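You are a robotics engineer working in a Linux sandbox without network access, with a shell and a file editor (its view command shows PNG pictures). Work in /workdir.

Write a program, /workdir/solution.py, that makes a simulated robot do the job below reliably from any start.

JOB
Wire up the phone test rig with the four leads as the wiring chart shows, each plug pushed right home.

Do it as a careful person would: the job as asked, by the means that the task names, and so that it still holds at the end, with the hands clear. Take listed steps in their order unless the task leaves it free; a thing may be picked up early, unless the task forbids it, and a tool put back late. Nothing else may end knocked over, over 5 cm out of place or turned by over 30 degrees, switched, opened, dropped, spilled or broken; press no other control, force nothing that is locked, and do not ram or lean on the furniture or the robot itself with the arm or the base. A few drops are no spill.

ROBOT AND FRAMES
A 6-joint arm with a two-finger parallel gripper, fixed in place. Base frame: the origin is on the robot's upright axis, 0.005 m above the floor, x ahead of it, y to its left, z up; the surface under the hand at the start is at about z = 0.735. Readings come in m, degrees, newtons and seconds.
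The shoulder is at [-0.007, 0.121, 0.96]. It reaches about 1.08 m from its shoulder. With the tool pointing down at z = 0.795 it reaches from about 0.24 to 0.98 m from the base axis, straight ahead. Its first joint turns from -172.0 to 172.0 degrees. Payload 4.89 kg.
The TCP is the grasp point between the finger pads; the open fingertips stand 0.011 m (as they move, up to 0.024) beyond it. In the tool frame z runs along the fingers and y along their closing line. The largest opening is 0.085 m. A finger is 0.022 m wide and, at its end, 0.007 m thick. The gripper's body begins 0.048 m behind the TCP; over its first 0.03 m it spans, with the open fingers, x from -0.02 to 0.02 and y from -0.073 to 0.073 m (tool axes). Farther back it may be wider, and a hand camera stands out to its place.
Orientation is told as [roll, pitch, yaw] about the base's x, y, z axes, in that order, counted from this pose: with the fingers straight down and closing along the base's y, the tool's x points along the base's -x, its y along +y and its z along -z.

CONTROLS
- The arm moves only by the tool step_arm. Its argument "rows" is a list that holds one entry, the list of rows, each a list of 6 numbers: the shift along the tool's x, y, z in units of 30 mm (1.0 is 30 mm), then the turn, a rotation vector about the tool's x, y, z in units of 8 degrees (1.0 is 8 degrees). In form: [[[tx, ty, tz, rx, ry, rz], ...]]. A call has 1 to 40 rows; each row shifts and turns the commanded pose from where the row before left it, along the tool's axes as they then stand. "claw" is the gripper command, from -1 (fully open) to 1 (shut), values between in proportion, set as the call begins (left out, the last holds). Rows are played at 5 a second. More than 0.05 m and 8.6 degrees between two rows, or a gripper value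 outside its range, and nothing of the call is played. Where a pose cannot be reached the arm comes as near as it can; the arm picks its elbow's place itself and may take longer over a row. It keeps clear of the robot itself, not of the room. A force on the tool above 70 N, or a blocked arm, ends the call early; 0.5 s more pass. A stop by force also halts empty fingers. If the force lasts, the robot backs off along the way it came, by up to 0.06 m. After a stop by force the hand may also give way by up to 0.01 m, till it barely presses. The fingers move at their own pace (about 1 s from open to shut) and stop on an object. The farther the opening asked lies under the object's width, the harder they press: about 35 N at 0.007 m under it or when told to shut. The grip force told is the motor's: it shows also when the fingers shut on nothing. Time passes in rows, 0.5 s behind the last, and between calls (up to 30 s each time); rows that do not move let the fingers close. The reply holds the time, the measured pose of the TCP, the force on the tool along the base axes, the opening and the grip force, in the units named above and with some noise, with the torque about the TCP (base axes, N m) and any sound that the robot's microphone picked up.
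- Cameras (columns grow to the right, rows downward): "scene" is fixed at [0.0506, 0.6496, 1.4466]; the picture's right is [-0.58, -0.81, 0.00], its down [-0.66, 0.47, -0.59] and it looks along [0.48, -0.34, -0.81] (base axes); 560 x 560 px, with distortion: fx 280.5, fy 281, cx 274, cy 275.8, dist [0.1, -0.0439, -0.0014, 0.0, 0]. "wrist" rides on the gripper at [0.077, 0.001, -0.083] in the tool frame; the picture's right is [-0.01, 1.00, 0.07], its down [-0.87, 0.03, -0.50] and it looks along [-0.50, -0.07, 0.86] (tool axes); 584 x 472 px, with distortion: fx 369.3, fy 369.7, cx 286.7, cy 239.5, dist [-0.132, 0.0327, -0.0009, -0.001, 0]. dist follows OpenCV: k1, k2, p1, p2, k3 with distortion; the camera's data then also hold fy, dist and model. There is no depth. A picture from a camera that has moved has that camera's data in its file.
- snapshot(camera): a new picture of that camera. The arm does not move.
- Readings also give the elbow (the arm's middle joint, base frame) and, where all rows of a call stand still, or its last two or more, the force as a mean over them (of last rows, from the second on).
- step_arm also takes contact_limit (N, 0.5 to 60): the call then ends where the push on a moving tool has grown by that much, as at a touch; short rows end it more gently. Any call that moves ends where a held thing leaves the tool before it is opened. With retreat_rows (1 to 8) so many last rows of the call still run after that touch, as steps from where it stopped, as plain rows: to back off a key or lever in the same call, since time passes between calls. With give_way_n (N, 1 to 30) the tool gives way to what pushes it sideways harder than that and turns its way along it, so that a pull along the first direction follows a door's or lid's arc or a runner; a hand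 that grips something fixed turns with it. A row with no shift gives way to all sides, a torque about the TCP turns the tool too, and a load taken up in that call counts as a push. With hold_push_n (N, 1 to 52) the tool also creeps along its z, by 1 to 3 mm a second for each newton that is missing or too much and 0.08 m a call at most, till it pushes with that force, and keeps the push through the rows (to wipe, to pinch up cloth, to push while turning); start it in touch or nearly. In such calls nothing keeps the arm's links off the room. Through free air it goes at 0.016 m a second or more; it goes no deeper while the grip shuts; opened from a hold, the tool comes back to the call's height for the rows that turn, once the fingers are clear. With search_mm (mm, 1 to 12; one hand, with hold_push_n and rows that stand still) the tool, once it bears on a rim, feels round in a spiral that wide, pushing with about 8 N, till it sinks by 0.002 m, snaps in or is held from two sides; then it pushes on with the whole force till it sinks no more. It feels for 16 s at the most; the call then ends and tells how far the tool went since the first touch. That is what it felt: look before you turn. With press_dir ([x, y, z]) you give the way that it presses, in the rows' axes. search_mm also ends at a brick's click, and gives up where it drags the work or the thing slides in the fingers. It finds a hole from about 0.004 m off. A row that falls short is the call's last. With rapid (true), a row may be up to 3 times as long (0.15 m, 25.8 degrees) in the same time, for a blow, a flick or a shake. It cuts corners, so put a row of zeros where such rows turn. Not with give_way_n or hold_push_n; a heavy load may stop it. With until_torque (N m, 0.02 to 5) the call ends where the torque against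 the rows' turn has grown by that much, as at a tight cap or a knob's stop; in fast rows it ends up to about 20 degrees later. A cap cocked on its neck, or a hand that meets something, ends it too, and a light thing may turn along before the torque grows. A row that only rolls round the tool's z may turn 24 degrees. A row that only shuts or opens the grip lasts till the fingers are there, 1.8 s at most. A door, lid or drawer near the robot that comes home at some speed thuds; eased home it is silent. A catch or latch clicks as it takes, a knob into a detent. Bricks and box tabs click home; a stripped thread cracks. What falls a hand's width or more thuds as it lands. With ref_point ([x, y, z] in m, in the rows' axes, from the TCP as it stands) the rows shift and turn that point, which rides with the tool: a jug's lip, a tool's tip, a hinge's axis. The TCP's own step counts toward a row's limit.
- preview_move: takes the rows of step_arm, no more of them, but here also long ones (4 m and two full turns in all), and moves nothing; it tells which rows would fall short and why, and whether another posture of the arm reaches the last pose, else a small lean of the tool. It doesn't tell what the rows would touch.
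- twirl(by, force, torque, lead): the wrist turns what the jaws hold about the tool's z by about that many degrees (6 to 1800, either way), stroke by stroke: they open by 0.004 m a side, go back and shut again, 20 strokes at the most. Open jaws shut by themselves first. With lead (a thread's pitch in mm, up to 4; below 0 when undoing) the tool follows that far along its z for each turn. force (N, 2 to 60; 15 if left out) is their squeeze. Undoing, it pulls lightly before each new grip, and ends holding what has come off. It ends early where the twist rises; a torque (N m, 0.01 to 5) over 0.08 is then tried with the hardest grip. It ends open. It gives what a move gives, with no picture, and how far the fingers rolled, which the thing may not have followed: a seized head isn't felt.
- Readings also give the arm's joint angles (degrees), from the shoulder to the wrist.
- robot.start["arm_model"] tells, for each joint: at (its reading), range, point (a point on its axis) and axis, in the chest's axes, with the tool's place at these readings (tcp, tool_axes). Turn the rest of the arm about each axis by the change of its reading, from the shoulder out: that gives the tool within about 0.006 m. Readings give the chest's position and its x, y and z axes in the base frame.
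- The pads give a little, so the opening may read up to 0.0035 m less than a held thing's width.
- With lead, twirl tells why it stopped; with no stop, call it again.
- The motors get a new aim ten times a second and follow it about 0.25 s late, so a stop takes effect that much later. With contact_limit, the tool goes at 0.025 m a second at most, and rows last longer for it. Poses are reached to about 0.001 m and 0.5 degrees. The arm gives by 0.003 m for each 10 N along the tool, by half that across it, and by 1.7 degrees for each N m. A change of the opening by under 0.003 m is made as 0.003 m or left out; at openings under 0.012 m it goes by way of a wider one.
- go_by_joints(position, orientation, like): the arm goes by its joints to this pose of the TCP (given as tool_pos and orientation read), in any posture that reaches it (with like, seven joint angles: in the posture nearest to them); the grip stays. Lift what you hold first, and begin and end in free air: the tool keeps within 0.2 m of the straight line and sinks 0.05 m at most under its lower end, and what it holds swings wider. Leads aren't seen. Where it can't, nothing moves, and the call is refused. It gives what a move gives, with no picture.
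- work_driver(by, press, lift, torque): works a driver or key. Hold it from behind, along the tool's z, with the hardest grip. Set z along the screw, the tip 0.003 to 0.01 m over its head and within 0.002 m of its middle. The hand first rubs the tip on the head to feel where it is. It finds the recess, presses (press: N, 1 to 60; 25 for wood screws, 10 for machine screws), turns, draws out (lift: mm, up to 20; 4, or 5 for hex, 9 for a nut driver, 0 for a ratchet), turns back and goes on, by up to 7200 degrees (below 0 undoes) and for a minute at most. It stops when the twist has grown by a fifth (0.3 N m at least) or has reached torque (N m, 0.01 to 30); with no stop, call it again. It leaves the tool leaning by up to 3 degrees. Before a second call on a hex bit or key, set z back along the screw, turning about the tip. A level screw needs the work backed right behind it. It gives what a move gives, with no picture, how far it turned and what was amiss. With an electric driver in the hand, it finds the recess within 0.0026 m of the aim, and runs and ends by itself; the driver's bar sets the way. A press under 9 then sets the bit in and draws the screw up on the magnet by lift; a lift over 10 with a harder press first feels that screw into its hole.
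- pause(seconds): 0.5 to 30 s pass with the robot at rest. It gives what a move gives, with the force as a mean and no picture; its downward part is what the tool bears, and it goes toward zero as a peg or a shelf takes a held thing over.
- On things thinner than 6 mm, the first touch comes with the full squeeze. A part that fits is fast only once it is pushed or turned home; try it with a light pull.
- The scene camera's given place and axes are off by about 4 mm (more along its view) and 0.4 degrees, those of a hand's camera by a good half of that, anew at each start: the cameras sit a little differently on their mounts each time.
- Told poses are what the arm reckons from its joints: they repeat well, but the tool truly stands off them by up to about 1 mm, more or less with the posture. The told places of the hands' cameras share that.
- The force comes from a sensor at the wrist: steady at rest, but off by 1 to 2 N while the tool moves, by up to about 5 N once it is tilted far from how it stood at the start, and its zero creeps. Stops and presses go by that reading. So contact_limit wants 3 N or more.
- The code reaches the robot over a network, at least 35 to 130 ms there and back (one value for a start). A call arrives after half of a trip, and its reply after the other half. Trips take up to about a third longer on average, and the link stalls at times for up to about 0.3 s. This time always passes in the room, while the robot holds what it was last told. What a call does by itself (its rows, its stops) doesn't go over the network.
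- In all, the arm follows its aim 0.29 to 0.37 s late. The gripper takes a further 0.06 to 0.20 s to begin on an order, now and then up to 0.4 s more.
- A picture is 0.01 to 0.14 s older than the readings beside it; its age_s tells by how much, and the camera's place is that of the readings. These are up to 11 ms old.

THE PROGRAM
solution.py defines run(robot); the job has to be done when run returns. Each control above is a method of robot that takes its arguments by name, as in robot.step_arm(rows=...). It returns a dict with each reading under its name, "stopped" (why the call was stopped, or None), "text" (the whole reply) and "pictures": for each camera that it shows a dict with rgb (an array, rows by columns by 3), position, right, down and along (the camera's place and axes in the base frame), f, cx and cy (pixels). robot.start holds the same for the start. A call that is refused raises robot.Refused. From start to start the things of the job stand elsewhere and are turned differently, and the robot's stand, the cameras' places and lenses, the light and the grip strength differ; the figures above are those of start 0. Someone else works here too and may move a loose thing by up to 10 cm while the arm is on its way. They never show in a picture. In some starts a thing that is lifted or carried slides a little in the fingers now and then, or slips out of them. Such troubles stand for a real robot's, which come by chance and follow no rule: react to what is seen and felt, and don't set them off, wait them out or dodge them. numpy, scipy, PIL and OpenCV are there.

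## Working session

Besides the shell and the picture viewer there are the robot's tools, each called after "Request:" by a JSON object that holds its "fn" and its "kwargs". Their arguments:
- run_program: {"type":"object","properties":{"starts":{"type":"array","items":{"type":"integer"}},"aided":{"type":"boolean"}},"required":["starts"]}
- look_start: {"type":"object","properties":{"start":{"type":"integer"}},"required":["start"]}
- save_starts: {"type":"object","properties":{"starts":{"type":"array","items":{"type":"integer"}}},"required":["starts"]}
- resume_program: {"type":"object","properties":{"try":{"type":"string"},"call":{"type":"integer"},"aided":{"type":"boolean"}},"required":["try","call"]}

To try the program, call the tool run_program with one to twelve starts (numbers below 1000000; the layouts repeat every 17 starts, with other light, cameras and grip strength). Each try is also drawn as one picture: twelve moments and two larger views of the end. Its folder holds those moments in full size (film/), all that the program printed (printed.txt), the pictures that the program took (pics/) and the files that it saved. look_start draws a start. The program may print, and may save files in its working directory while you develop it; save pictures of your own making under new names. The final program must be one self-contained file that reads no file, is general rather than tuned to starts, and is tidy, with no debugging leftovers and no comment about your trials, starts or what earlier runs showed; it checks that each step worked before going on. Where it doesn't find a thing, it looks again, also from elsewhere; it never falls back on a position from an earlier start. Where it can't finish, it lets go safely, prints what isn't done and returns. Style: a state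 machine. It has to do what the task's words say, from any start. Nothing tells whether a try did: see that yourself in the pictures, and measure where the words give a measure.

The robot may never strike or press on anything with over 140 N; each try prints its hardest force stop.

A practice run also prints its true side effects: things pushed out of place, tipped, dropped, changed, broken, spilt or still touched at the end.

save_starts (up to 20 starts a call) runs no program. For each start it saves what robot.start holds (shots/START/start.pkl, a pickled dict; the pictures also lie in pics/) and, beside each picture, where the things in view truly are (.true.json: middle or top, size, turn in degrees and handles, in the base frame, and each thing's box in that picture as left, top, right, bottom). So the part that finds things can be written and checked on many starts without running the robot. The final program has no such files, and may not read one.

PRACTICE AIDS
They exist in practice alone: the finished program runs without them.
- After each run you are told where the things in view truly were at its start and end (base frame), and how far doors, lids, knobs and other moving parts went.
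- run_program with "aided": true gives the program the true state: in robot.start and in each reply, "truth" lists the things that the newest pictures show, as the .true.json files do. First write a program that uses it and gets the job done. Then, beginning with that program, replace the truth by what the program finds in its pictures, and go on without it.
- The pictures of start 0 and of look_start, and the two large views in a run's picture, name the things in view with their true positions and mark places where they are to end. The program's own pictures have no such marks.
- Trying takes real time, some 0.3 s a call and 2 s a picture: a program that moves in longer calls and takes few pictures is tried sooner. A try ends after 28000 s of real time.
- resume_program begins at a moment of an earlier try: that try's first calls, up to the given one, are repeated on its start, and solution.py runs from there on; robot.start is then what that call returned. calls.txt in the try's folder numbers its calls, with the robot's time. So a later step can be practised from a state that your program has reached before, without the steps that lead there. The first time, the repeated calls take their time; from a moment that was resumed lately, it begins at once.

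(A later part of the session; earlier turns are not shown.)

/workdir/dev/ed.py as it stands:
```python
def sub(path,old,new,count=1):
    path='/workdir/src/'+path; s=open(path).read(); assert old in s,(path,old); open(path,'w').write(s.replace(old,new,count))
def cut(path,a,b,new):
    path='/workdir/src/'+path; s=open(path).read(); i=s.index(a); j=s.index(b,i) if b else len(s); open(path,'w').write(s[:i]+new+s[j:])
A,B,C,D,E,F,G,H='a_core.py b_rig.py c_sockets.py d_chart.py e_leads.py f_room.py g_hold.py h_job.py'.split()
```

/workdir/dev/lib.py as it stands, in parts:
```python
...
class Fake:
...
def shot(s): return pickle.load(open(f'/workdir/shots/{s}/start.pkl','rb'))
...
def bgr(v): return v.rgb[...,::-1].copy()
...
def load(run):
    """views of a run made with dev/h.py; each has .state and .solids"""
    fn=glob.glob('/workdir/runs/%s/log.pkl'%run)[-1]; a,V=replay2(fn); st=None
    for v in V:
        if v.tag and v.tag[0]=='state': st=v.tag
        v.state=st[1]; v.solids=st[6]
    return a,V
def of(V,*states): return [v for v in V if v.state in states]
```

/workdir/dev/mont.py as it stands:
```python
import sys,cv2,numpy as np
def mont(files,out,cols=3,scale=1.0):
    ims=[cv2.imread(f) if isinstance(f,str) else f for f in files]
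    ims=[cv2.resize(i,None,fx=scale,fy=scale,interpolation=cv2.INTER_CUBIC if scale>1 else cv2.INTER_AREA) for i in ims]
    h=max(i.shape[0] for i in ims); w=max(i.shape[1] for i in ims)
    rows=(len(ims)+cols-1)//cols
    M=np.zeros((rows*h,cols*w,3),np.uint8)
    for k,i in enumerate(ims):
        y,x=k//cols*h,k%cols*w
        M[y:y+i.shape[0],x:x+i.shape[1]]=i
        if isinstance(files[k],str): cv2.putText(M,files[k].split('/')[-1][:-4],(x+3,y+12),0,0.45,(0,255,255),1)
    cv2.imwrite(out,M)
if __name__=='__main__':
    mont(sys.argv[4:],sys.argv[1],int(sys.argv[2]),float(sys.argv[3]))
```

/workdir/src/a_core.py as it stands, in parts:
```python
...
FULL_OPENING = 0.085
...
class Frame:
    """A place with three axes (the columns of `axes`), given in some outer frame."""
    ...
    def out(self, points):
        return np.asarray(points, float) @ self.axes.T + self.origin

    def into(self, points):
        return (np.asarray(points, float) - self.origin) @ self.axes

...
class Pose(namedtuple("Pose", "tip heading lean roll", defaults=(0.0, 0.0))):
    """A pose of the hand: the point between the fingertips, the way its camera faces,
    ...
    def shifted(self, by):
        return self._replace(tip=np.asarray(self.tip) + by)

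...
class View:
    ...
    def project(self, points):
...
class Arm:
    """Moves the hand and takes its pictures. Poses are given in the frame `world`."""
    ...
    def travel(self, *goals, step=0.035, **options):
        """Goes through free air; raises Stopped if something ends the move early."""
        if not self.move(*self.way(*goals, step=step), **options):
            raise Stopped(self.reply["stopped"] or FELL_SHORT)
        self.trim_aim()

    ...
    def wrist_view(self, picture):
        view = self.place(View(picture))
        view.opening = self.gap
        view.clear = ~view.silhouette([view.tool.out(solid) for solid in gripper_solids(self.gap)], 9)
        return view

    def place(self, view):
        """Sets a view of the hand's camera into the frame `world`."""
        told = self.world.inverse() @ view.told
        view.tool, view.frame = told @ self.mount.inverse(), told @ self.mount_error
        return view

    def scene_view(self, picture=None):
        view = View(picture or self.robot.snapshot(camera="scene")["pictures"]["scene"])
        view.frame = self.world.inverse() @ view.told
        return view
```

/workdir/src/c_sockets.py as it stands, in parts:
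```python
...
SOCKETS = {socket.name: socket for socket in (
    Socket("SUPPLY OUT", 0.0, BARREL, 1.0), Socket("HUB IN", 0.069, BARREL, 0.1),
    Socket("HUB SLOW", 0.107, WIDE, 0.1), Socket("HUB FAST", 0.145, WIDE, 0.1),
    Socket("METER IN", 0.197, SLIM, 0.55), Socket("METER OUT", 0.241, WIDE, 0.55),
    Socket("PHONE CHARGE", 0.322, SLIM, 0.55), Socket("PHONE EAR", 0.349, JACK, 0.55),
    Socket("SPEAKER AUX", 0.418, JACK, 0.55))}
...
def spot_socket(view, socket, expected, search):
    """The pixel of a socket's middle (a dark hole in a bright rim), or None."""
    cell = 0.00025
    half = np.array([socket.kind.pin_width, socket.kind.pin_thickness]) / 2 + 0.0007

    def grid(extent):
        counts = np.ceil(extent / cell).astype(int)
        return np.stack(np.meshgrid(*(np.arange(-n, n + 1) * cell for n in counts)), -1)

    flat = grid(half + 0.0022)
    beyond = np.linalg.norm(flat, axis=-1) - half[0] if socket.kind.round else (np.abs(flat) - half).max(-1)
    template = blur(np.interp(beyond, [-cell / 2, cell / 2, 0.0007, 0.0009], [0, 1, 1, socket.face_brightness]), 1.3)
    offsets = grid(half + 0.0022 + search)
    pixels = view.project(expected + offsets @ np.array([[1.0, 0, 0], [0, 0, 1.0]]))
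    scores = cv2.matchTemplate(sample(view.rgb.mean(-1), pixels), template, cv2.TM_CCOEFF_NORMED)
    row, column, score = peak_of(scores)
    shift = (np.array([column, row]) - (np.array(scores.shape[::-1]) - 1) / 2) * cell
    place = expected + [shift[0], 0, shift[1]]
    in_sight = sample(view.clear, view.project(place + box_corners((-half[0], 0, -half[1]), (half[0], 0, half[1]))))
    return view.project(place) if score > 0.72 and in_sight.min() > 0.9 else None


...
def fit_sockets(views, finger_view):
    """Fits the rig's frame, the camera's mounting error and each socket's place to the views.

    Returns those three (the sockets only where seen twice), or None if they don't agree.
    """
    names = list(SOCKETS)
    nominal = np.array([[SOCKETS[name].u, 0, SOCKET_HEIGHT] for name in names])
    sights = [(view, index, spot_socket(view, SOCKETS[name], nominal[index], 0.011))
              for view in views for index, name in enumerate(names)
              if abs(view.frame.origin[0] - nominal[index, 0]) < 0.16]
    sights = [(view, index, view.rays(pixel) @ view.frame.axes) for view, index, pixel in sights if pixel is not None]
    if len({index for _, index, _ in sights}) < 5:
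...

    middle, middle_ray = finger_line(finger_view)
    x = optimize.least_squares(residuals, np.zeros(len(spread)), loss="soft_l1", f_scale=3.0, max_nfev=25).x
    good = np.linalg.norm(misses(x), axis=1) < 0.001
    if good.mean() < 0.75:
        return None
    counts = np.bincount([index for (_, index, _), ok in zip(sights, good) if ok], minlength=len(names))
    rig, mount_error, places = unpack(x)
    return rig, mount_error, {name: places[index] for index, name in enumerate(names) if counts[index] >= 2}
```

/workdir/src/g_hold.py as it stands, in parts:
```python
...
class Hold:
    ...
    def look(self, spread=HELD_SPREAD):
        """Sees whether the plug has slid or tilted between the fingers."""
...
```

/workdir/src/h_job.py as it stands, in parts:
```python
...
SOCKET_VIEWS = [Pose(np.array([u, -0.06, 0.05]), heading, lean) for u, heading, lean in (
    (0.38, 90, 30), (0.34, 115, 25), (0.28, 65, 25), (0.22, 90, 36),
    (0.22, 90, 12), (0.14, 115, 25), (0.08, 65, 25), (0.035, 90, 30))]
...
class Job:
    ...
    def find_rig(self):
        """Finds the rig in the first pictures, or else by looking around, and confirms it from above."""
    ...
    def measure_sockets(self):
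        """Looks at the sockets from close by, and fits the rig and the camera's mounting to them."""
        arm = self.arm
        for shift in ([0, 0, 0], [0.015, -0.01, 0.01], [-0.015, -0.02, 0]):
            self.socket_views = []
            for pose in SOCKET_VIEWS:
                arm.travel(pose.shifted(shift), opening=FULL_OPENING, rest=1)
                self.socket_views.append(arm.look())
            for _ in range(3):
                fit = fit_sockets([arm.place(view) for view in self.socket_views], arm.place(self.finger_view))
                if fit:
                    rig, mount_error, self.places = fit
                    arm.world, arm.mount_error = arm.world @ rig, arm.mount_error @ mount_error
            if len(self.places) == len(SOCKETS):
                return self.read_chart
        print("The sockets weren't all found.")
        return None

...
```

View /workdir/v/a.png

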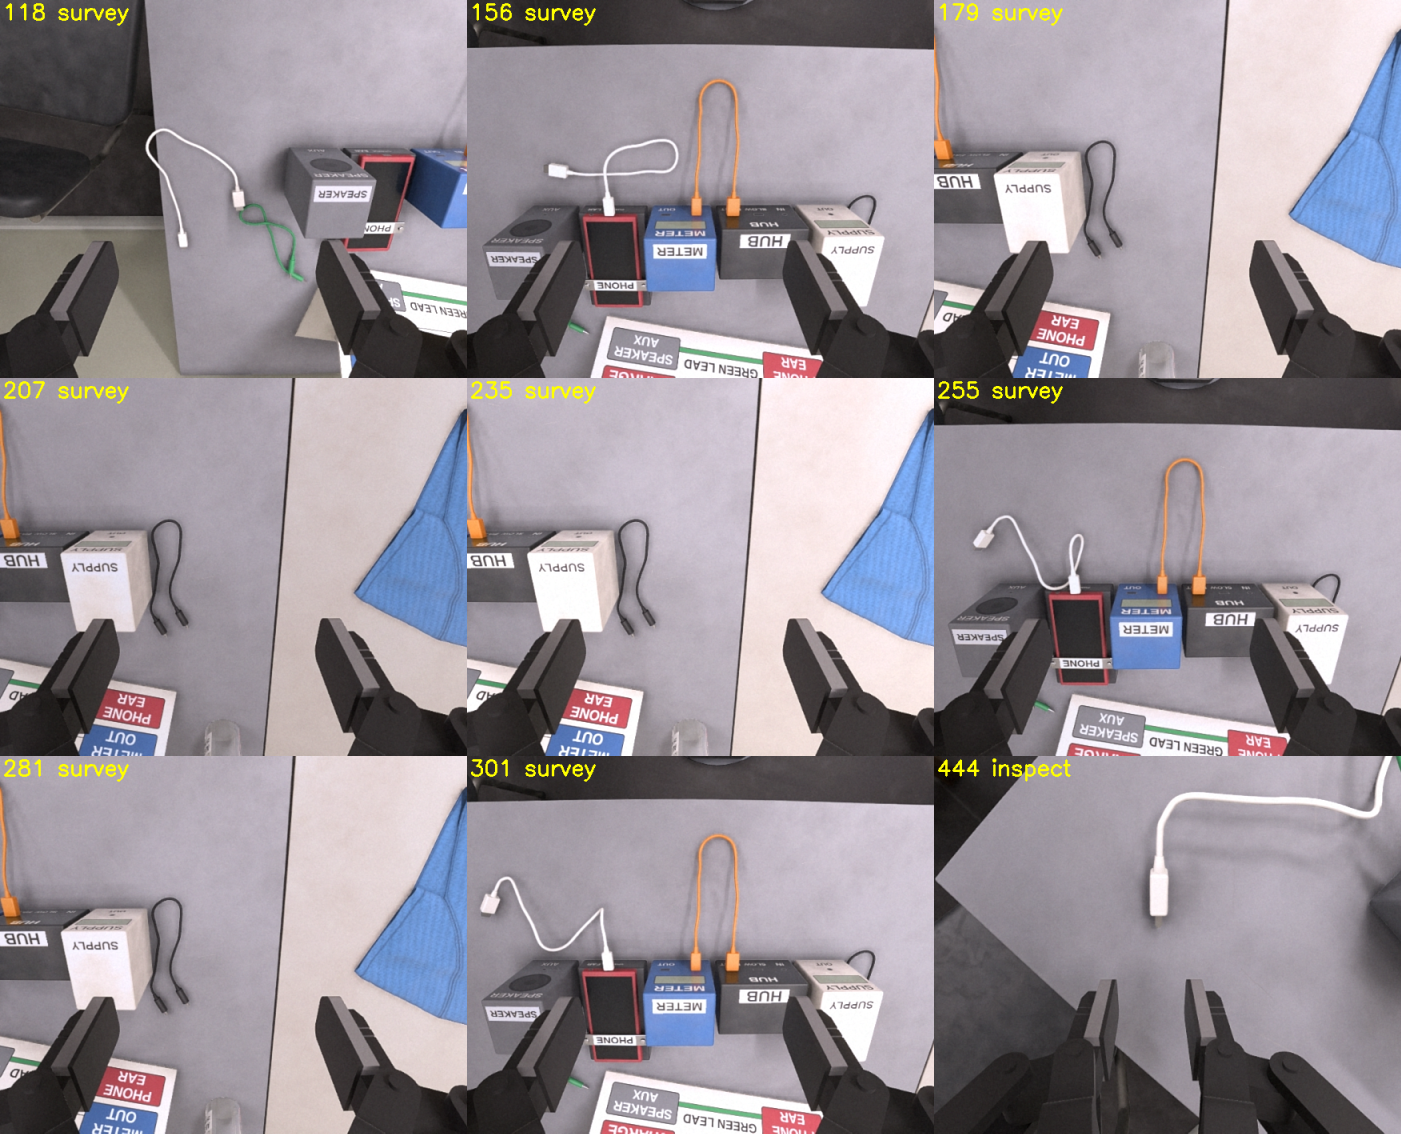

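```bash
cd /workdir
cat > dev/t_so2.py <<'E'
import sys
exec(open('/workdir/dev/lib.py').read())
for run in sys.argv[1:]:
    log=pickle.load(open('/workdir/runs/%s/log.pkl'%run,'rb'))
    a,V=load(run)
    st=[kw for n,kw,r in log if n=='note' and kw[0]=='state' and kw[1]=='measure_sockets'][0]
    w1=a.world; a.world=Frame(st[2],st[3]); a.mount_error=Frame(st[4],st[5])
    S=of(V,'measure_sockets')[:8]; fv=of(V,'feel_table')[0]; out=[]
    for _ in range(3):
        fit=fit_sockets([a.place(v) for v in S],a.place(fv))
        if fit:
            rig,me,P=fit[:3]; a.world=a.world@rig; a.mount_error=a.mount_error@me; out.append(fit[3] if len(fit)>3 else len(P))
        else: out.append(None)
    print(run,out,'du',np.round([(p[0]-SOCKETS[n].u)*1000 for n,p in P.items()],1),'dz',np.round([(p[2]-.04)*1000 for p in P.values()],1),'shift',(w1.into(a.world.out([.2,0,.04]))-[.2,0,.04]).round(4)*1000)
E
python3 - <<'E'
exec(open('dev/ed.py').read())
sub(C,"socket.face_brightness]), 1.3)","socket.face_brightness]), 1.8)")
sub(C,"score > 0.72 and","score > 0.62 and")
sub(C,"Returns those three (the sockets only where seen twice), or None if they don't agree.","Returns those three and how many sockets were seen twice, or None if they don't agree.")
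sub(C,"""    return rig, mount_error, {name: places[index] for index, name in enumerate(names) if counts[index] >= 2}""","""    return rig, mount_error, dict(zip(names, places)), int((counts >= 2).sum())""")
cut(H,"        for shift in ([0, 0, 0], [0.015","        print(\"The sockets weren't all","""        for may_lack, shift in enumerate(([0, 0, 0], [0.015, -0.01, 0.01], [-0.015, -0.02, 0], [0, 0.01, 0])):
            self.socket_views, seen = [], 0
            for pose in SOCKET_VIEWS:
                arm.travel(pose.shifted(shift), opening=FULL_OPENING, rest=1)
                self.socket_views.append(arm.look())
            for _ in range(3):
                fit = fit_sockets([arm.place(view) for view in self.socket_views], arm.place(self.finger_view))
                if fit:
                    rig, mount_error, self.places, seen = fit
                    arm.world, arm.mount_error = arm.world @ rig, arm.mount_error @ mount_error
            if seen >= len(SOCKETS) - may_lack:      # one that doesn't show is placed by its neighbours
                return self.read_chart
""")
sub(H,"The sockets weren't all found.","The sockets weren't found.")
E
python3 dev/t_so2.py 016_start11 016_start0 016_start2 016_start3 016_start4 016_start5 016_start6 016_start13 014_start1
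```

```text
016_start11 [9, 9, 9] du [ 0.   0.1  0.   0.1 -0.2  0.1  0.  -0.1  0.1] dz [-0.   0.1  0.   0.  -0.1 -0.2  0.   0.1  0.1] shift [ 0.   0.3 -0.2]
016_start0 [9, 9, 9] du [-0.3 -0.   0.   0.1 -0.   0.3 -0.1  0.1  0. ] dz [-0.1  0.  -0.   0.1  0.  -0.3  0.1  0.   0. ] shift [-0.1  0.1  0. ]
016_start2 [9, 9, 9] du [-0.4 -0.1  0.   0.1 -0.1  0.1  0.1  0.2  0.2] dz [-0.1 -0.1  0.   0.2 -0.  -0.2  0.1  0.1 -0.1] shift [-0. -0. -0.]
016_start3 [9, 9, 9] du [-0.1 -0.   0.1  0.  -0.1  0.1 -0.1 -0.   0.1] dz [ 0.   0.  -0.   0.1  0.1 -0.  -0.   0.  -0.1] shift [ 0.  0. -0.]
016_start4 [9, 9, 9] du [-0.1 -0.2 -0.1  0.  -0.1 -0.   0.   0.1  0.3] dz [-0.2  0.  -0.  -0.2 -0.3  0.3  0.2 -0.1 -0.1] shift [ 0. -0. -0.]
016_start5 [9, 9, 9] du [ 0.3  0.1  0.1  0.1 -0.  -0.1 -0.2 -0.2 -0. ] dz [ 0.2  0.1 -0.1 -0.2  0.2  0.3  0.  -0.1 -0.2] shift [0.1 0.  0.1]
016_start6 [8, 9, 9] du [ 0.3  0.2  0.2  0.1 -0.1 -0.1 -0.1 -0.2 -0.2] dz [ 0.   0.   0.1 -0.1  0.1  0.  -0.1  0.  -0. ] shift [-0.  -0.  -0.2]
016_start13 [9, 9, 9] du [-0.2 -0.2 -0.1 -0.1  0.1  0.1  0.1  0.2  0.2] dz [ 0.   0.1  0.  -0.   0.2  0.1 -0.  -0.1 -0.1] shift [0. 0. 0.]
014_start1 [9, 9, 9] du [ 0.  -0.  -0.  -0.1  0.2  0.2 -0.  -0.  -0.3] dz [ 0.1  0.1 -0.1 -0.1  0.1  0.2 -0.   0.  -0.1] shift [ 0. -0. -0.]
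```

```bash
cd /workdir && python3 - <<'E'
exec(open('/workdir/dev/lib.py').read())
ims=[]
a,V=load('016_start2')
for v in of(V,'carry'):
    print(v.call,Pose.of(v.tool))
for v in of(V,'carry'):
    if 238<v.call<300: ims.append(bgr(v))
ims.append(bgr(of(V,'measure_sockets')[0])); ims.append(bgr(of(V,'measure_sockets')[3]))
mont(ims,'v/a.png',2,1.1)
E
```

```text
77 Pose(tip=array([ 0.0007, -0.1218,  0.0469]), heading=90.13048377443162, lean=12.52232924981208, roll=-0.055819176385984284)
114 Pose(tip=array([ 0.0695, -0.1217,  0.0485]), heading=89.91493412091785, lean=12.432727589542516, roll=-0.025922677192617902)
159 Pose(tip=array([ 0.3496, -0.1248,  0.052 ]), heading=90.31418141989764, lean=13.276431534620981, roll=0.22715583361520225)
200 Pose(tip=array([ 0.4177, -0.1255,  0.0491]), heading=89.70816169239497, lean=12.842434382917078, roll=-0.09256086427689933)
253 Pose(tip=array([ 0.2406, -0.0427,  0.0735]), heading=90.08935298913651, lean=13.778278094612714, roll=-0.21200232457500273)
288 Pose(tip=array([ 0.3227, -0.0416,  0.0736]), heading=89.72878753158791, lean=14.607688469277129, roll=-0.19998839527951198)
401 Pose(tip=array([ 0.1974, -0.1171,  0.0501]), heading=89.9856533619262, lean=13.566369835820854, roll=0.27401502717978105)
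435 Pose(tip=array([ 0.145 , -0.1199,  0.049 ]), heading=89.95572960040343, lean=13.617671984425833, roll=-0.034549602118190255)
```

View /workdir/v/a.png

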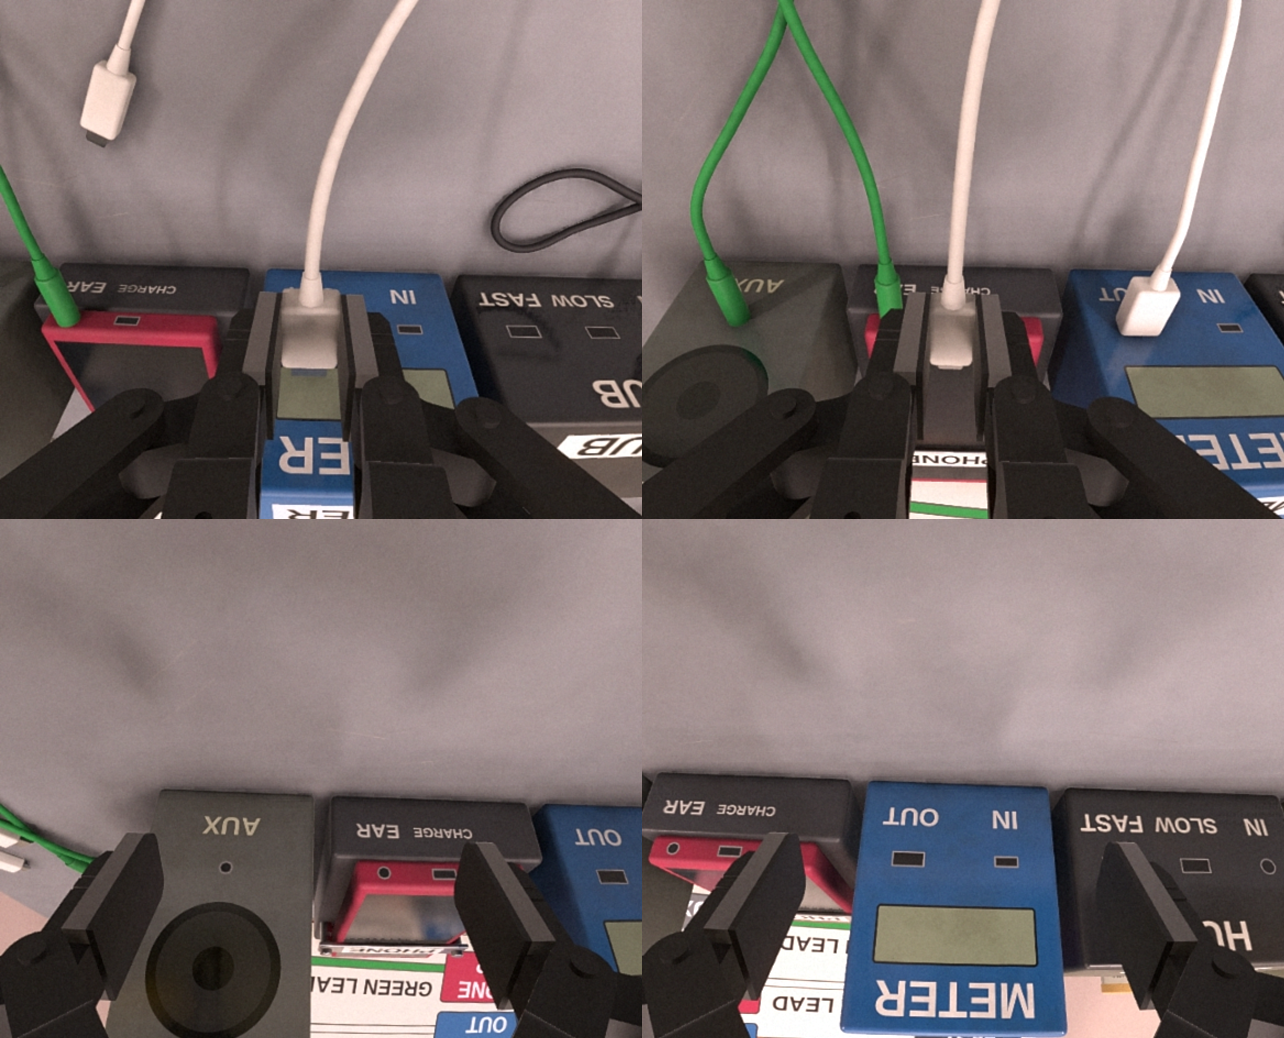

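```bash
cd /workdir && python3 - <<'E'
exec(open('/workdir/dev/lib.py').read())
ims=[]
a,V=load('016_start5')
for v in of(V,'inspect'):
    if 310<v.call<445 or 165<v.call<186:
        im=bgr(v); cv2.putText(im,str(v.call),(3,24),0,0.9,(0,255,255),2); ims.append(im)
mont(ims,'v/a.png',4,0.62)
E
```

```text
(no output)
```

View /workdir/v/a.png

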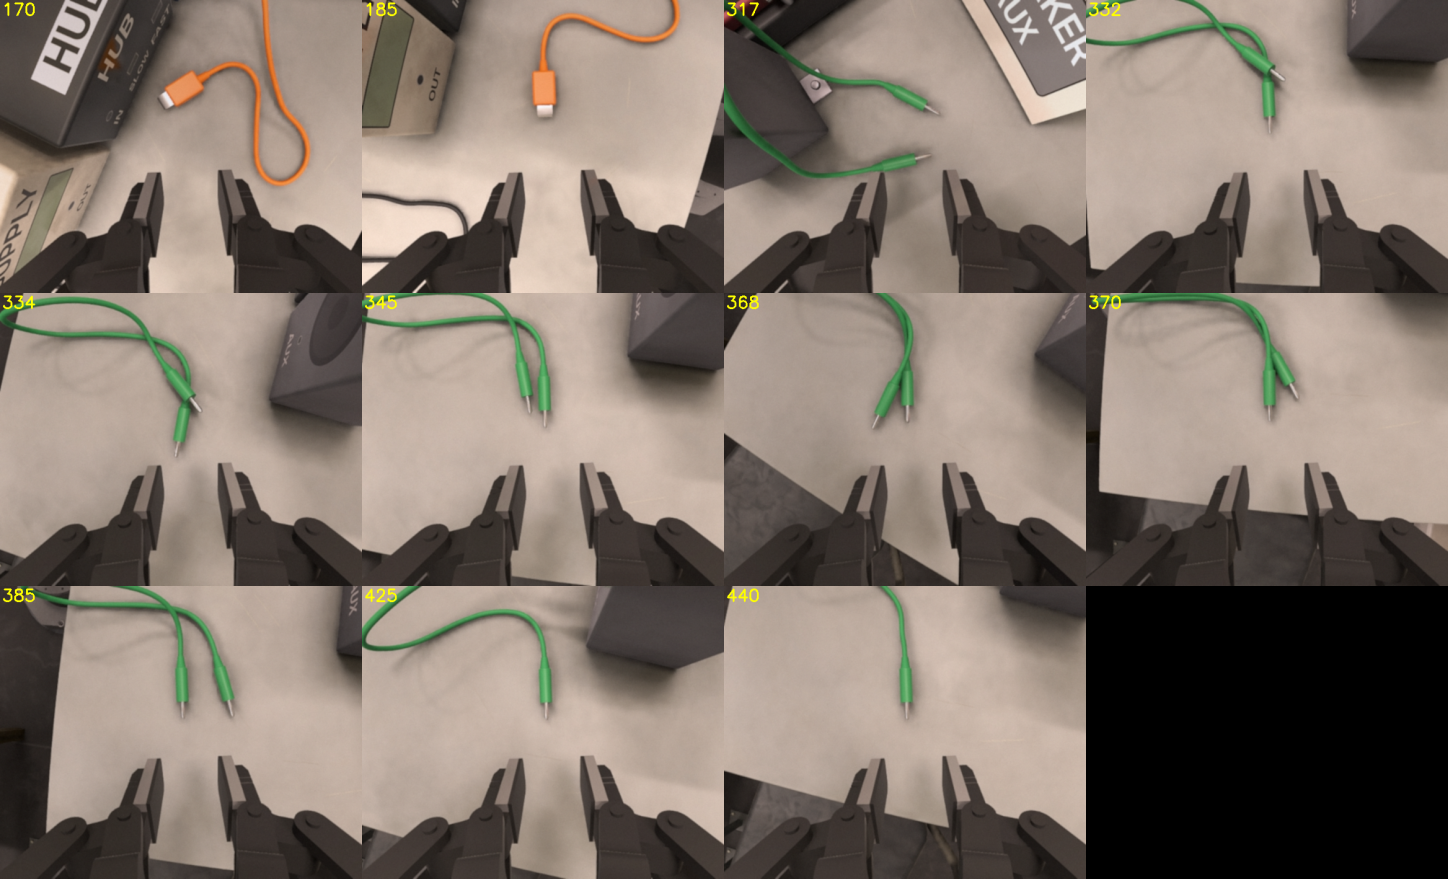

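Request:
{"fn": "save_starts", "kwargs": {"starts": [102,104,105,107,113,115,117,119,121,122,124,130,132,134,136,138,139,141,149,151]}}

```text
shots/102: start.pkl, pics/000_scene.true.json, pics/000_wrist.true.json
shots/104: start.pkl, pics/000_scene.true.json, pics/000_wrist.true.json
shots/105: start.pkl, pics/000_scene.true.json, pics/000_wrist.true.json
shots/107: start.pkl, pics/000_scene.true.json, pics/000_wrist.true.json
shots/113: start.pkl, pics/000_scene.true.json, pics/000_wrist.true.json
shots/115: start.pkl, pics/000_scene.true.json, pics/000_wrist.true.json
shots/117: start.pkl, pics/000_scene.true.json, pics/000_wrist.true.json
shots/119: start.pkl, pics/000_scene.true.json, pics/000_wrist.true.json
shots/121: start.pkl, pics/000_scene.true.json, pics/000_wrist.true.json
shots/122: start.pkl, pics/000_scene.true.json, pics/000_wrist.true.json
shots/124: start.pkl, pics/000_scene.true.json, pics/000_wrist.true.json
shots/130: start.pkl, pics/000_scene.true.json, pics/000_wrist.true.json
shots/132: start.pkl, pics/000_scene.true.json, pics/000_wrist.true.json
shots/134: start.pkl, pics/000_scene.true.json, pics/000_wrist.true.json
shots/136: start.pkl, pics/000_scene.true.json, pics/000_wrist.true.json
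shots/138: start.pkl, pics/000_scene.true.json, pics/000_wrist.true.json
shots/139: start.pkl, pics/000_scene.true.json, pics/000_wrist.true.json
shots/141: start.pkl, pics/000_scene.true.json, pics/000_wrist.true.json
shots/149: start.pkl, pics/000_scene.true.json, pics/000_wrist.true.json
shots/151: start.pkl, pics/000_scene.true.json, pics/000_wrist.true.json
```

```bash
cd /workdir && ls shots/102 shots/102/pics; python3 - <<'E'
import json,glob,numpy as np,collections
kinds=collections.defaultdict(list)
for d in sorted(glob.glob('shots/*'),key=lambda s:int(s.split('/')[1])):
    T={}
    for f in glob.glob(d+'/pics/*.true.json')+glob.glob(d+'/*.true.json'):
        j=json.load(open(f)); j=j if isinstance(j,list) else j.get('things',j)
        for t in j: T[(t['name'],str(t.get('centre',t.get('top'))))]=t
    P=[t for t in T.values() if 'plug' in t['name']]
    for t in T.values():
        if 'plug' in t['name']: continue
        c=np.array(t.get('centre',t.get('top')))
        dd=min([np.linalg.norm((np.array(p['centre'])-c)[:2]) for p in P],default=9)
        kinds[t['name']].append((round(dd,3),int(d.split('/')[1]),t.get('size')))
for k,v in kinds.items(): print(k,len(v),sorted(v)[0][2],[x[:2] for x in sorted(v)[:6]])
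E
```

```text
shots/102:
pics
start.pkl

shots/102/pics:
000_scene.json
000_scene.png
000_scene.true.json
000_wrist.json
000_wrist.png
000_wrist.true.json
black lead 57 None [(np.float64(0.028), 10), (np.float64(0.035), 27), (np.float64(0.038), 8), (np.float64(0.04), 25), (np.float64(0.041), 9), (np.float64(0.041), 26)]
orange lead 57 None [(np.float64(0.046), 21), (np.float64(0.05), 19), (np.float64(0.05), 138), (np.float64(0.051), 2), (np.float64(0.051), 4), (np.float64(0.052), 22)]
white lead 57 None [(np.float64(0.02), 113), (np.float64(0.02), 130), (np.float64(0.022), 28), (np.float64(0.023), 11), (np.float64(0.069), 1), (np.float64(0.069), 18)]
green lead 56 None [(np.float64(0.02), 23), (np.float64(0.023), 6), (np.float64(0.034), 138), (np.float64(0.035), 2), (np.float64(0.036), 104), (np.float64(0.048), 136)]
wiring chart 2 [0.42, 0.193, 0.266] [(np.float64(0.291), 8), (np.float64(0.294), 10)]
```

```bash
cd /workdir && python3 - <<'E'
exec(open('/workdir/dev/lib.py').read())
ims=[]
for s in (2,19,104,121,138,4,21,5,22,39,56,107,124,141,13,30,115,132,149,15,32,117,134,151):
    st=shot(s); a=Arm(Fake(st)); vs=[a.wrist_view(st['pictures']['wrist']),a.scene_view(st['pictures']['scene'])]
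    rig,sc=find_rig(vs); v=vs[1]
    c=v.project(rig.out([.21,.12,.05])); im=cv2.getRectSubPix(bgr(v),(300,220),tuple(map(float,c))); cv2.putText(im,'%d (%d) %.2f'%(s,s%17,sc),(3,14),0,0.5,(0,255,255)); ims.append(im)
mont(ims,'v/a.png',5,1.15)
E
```

```text
(no output)
```

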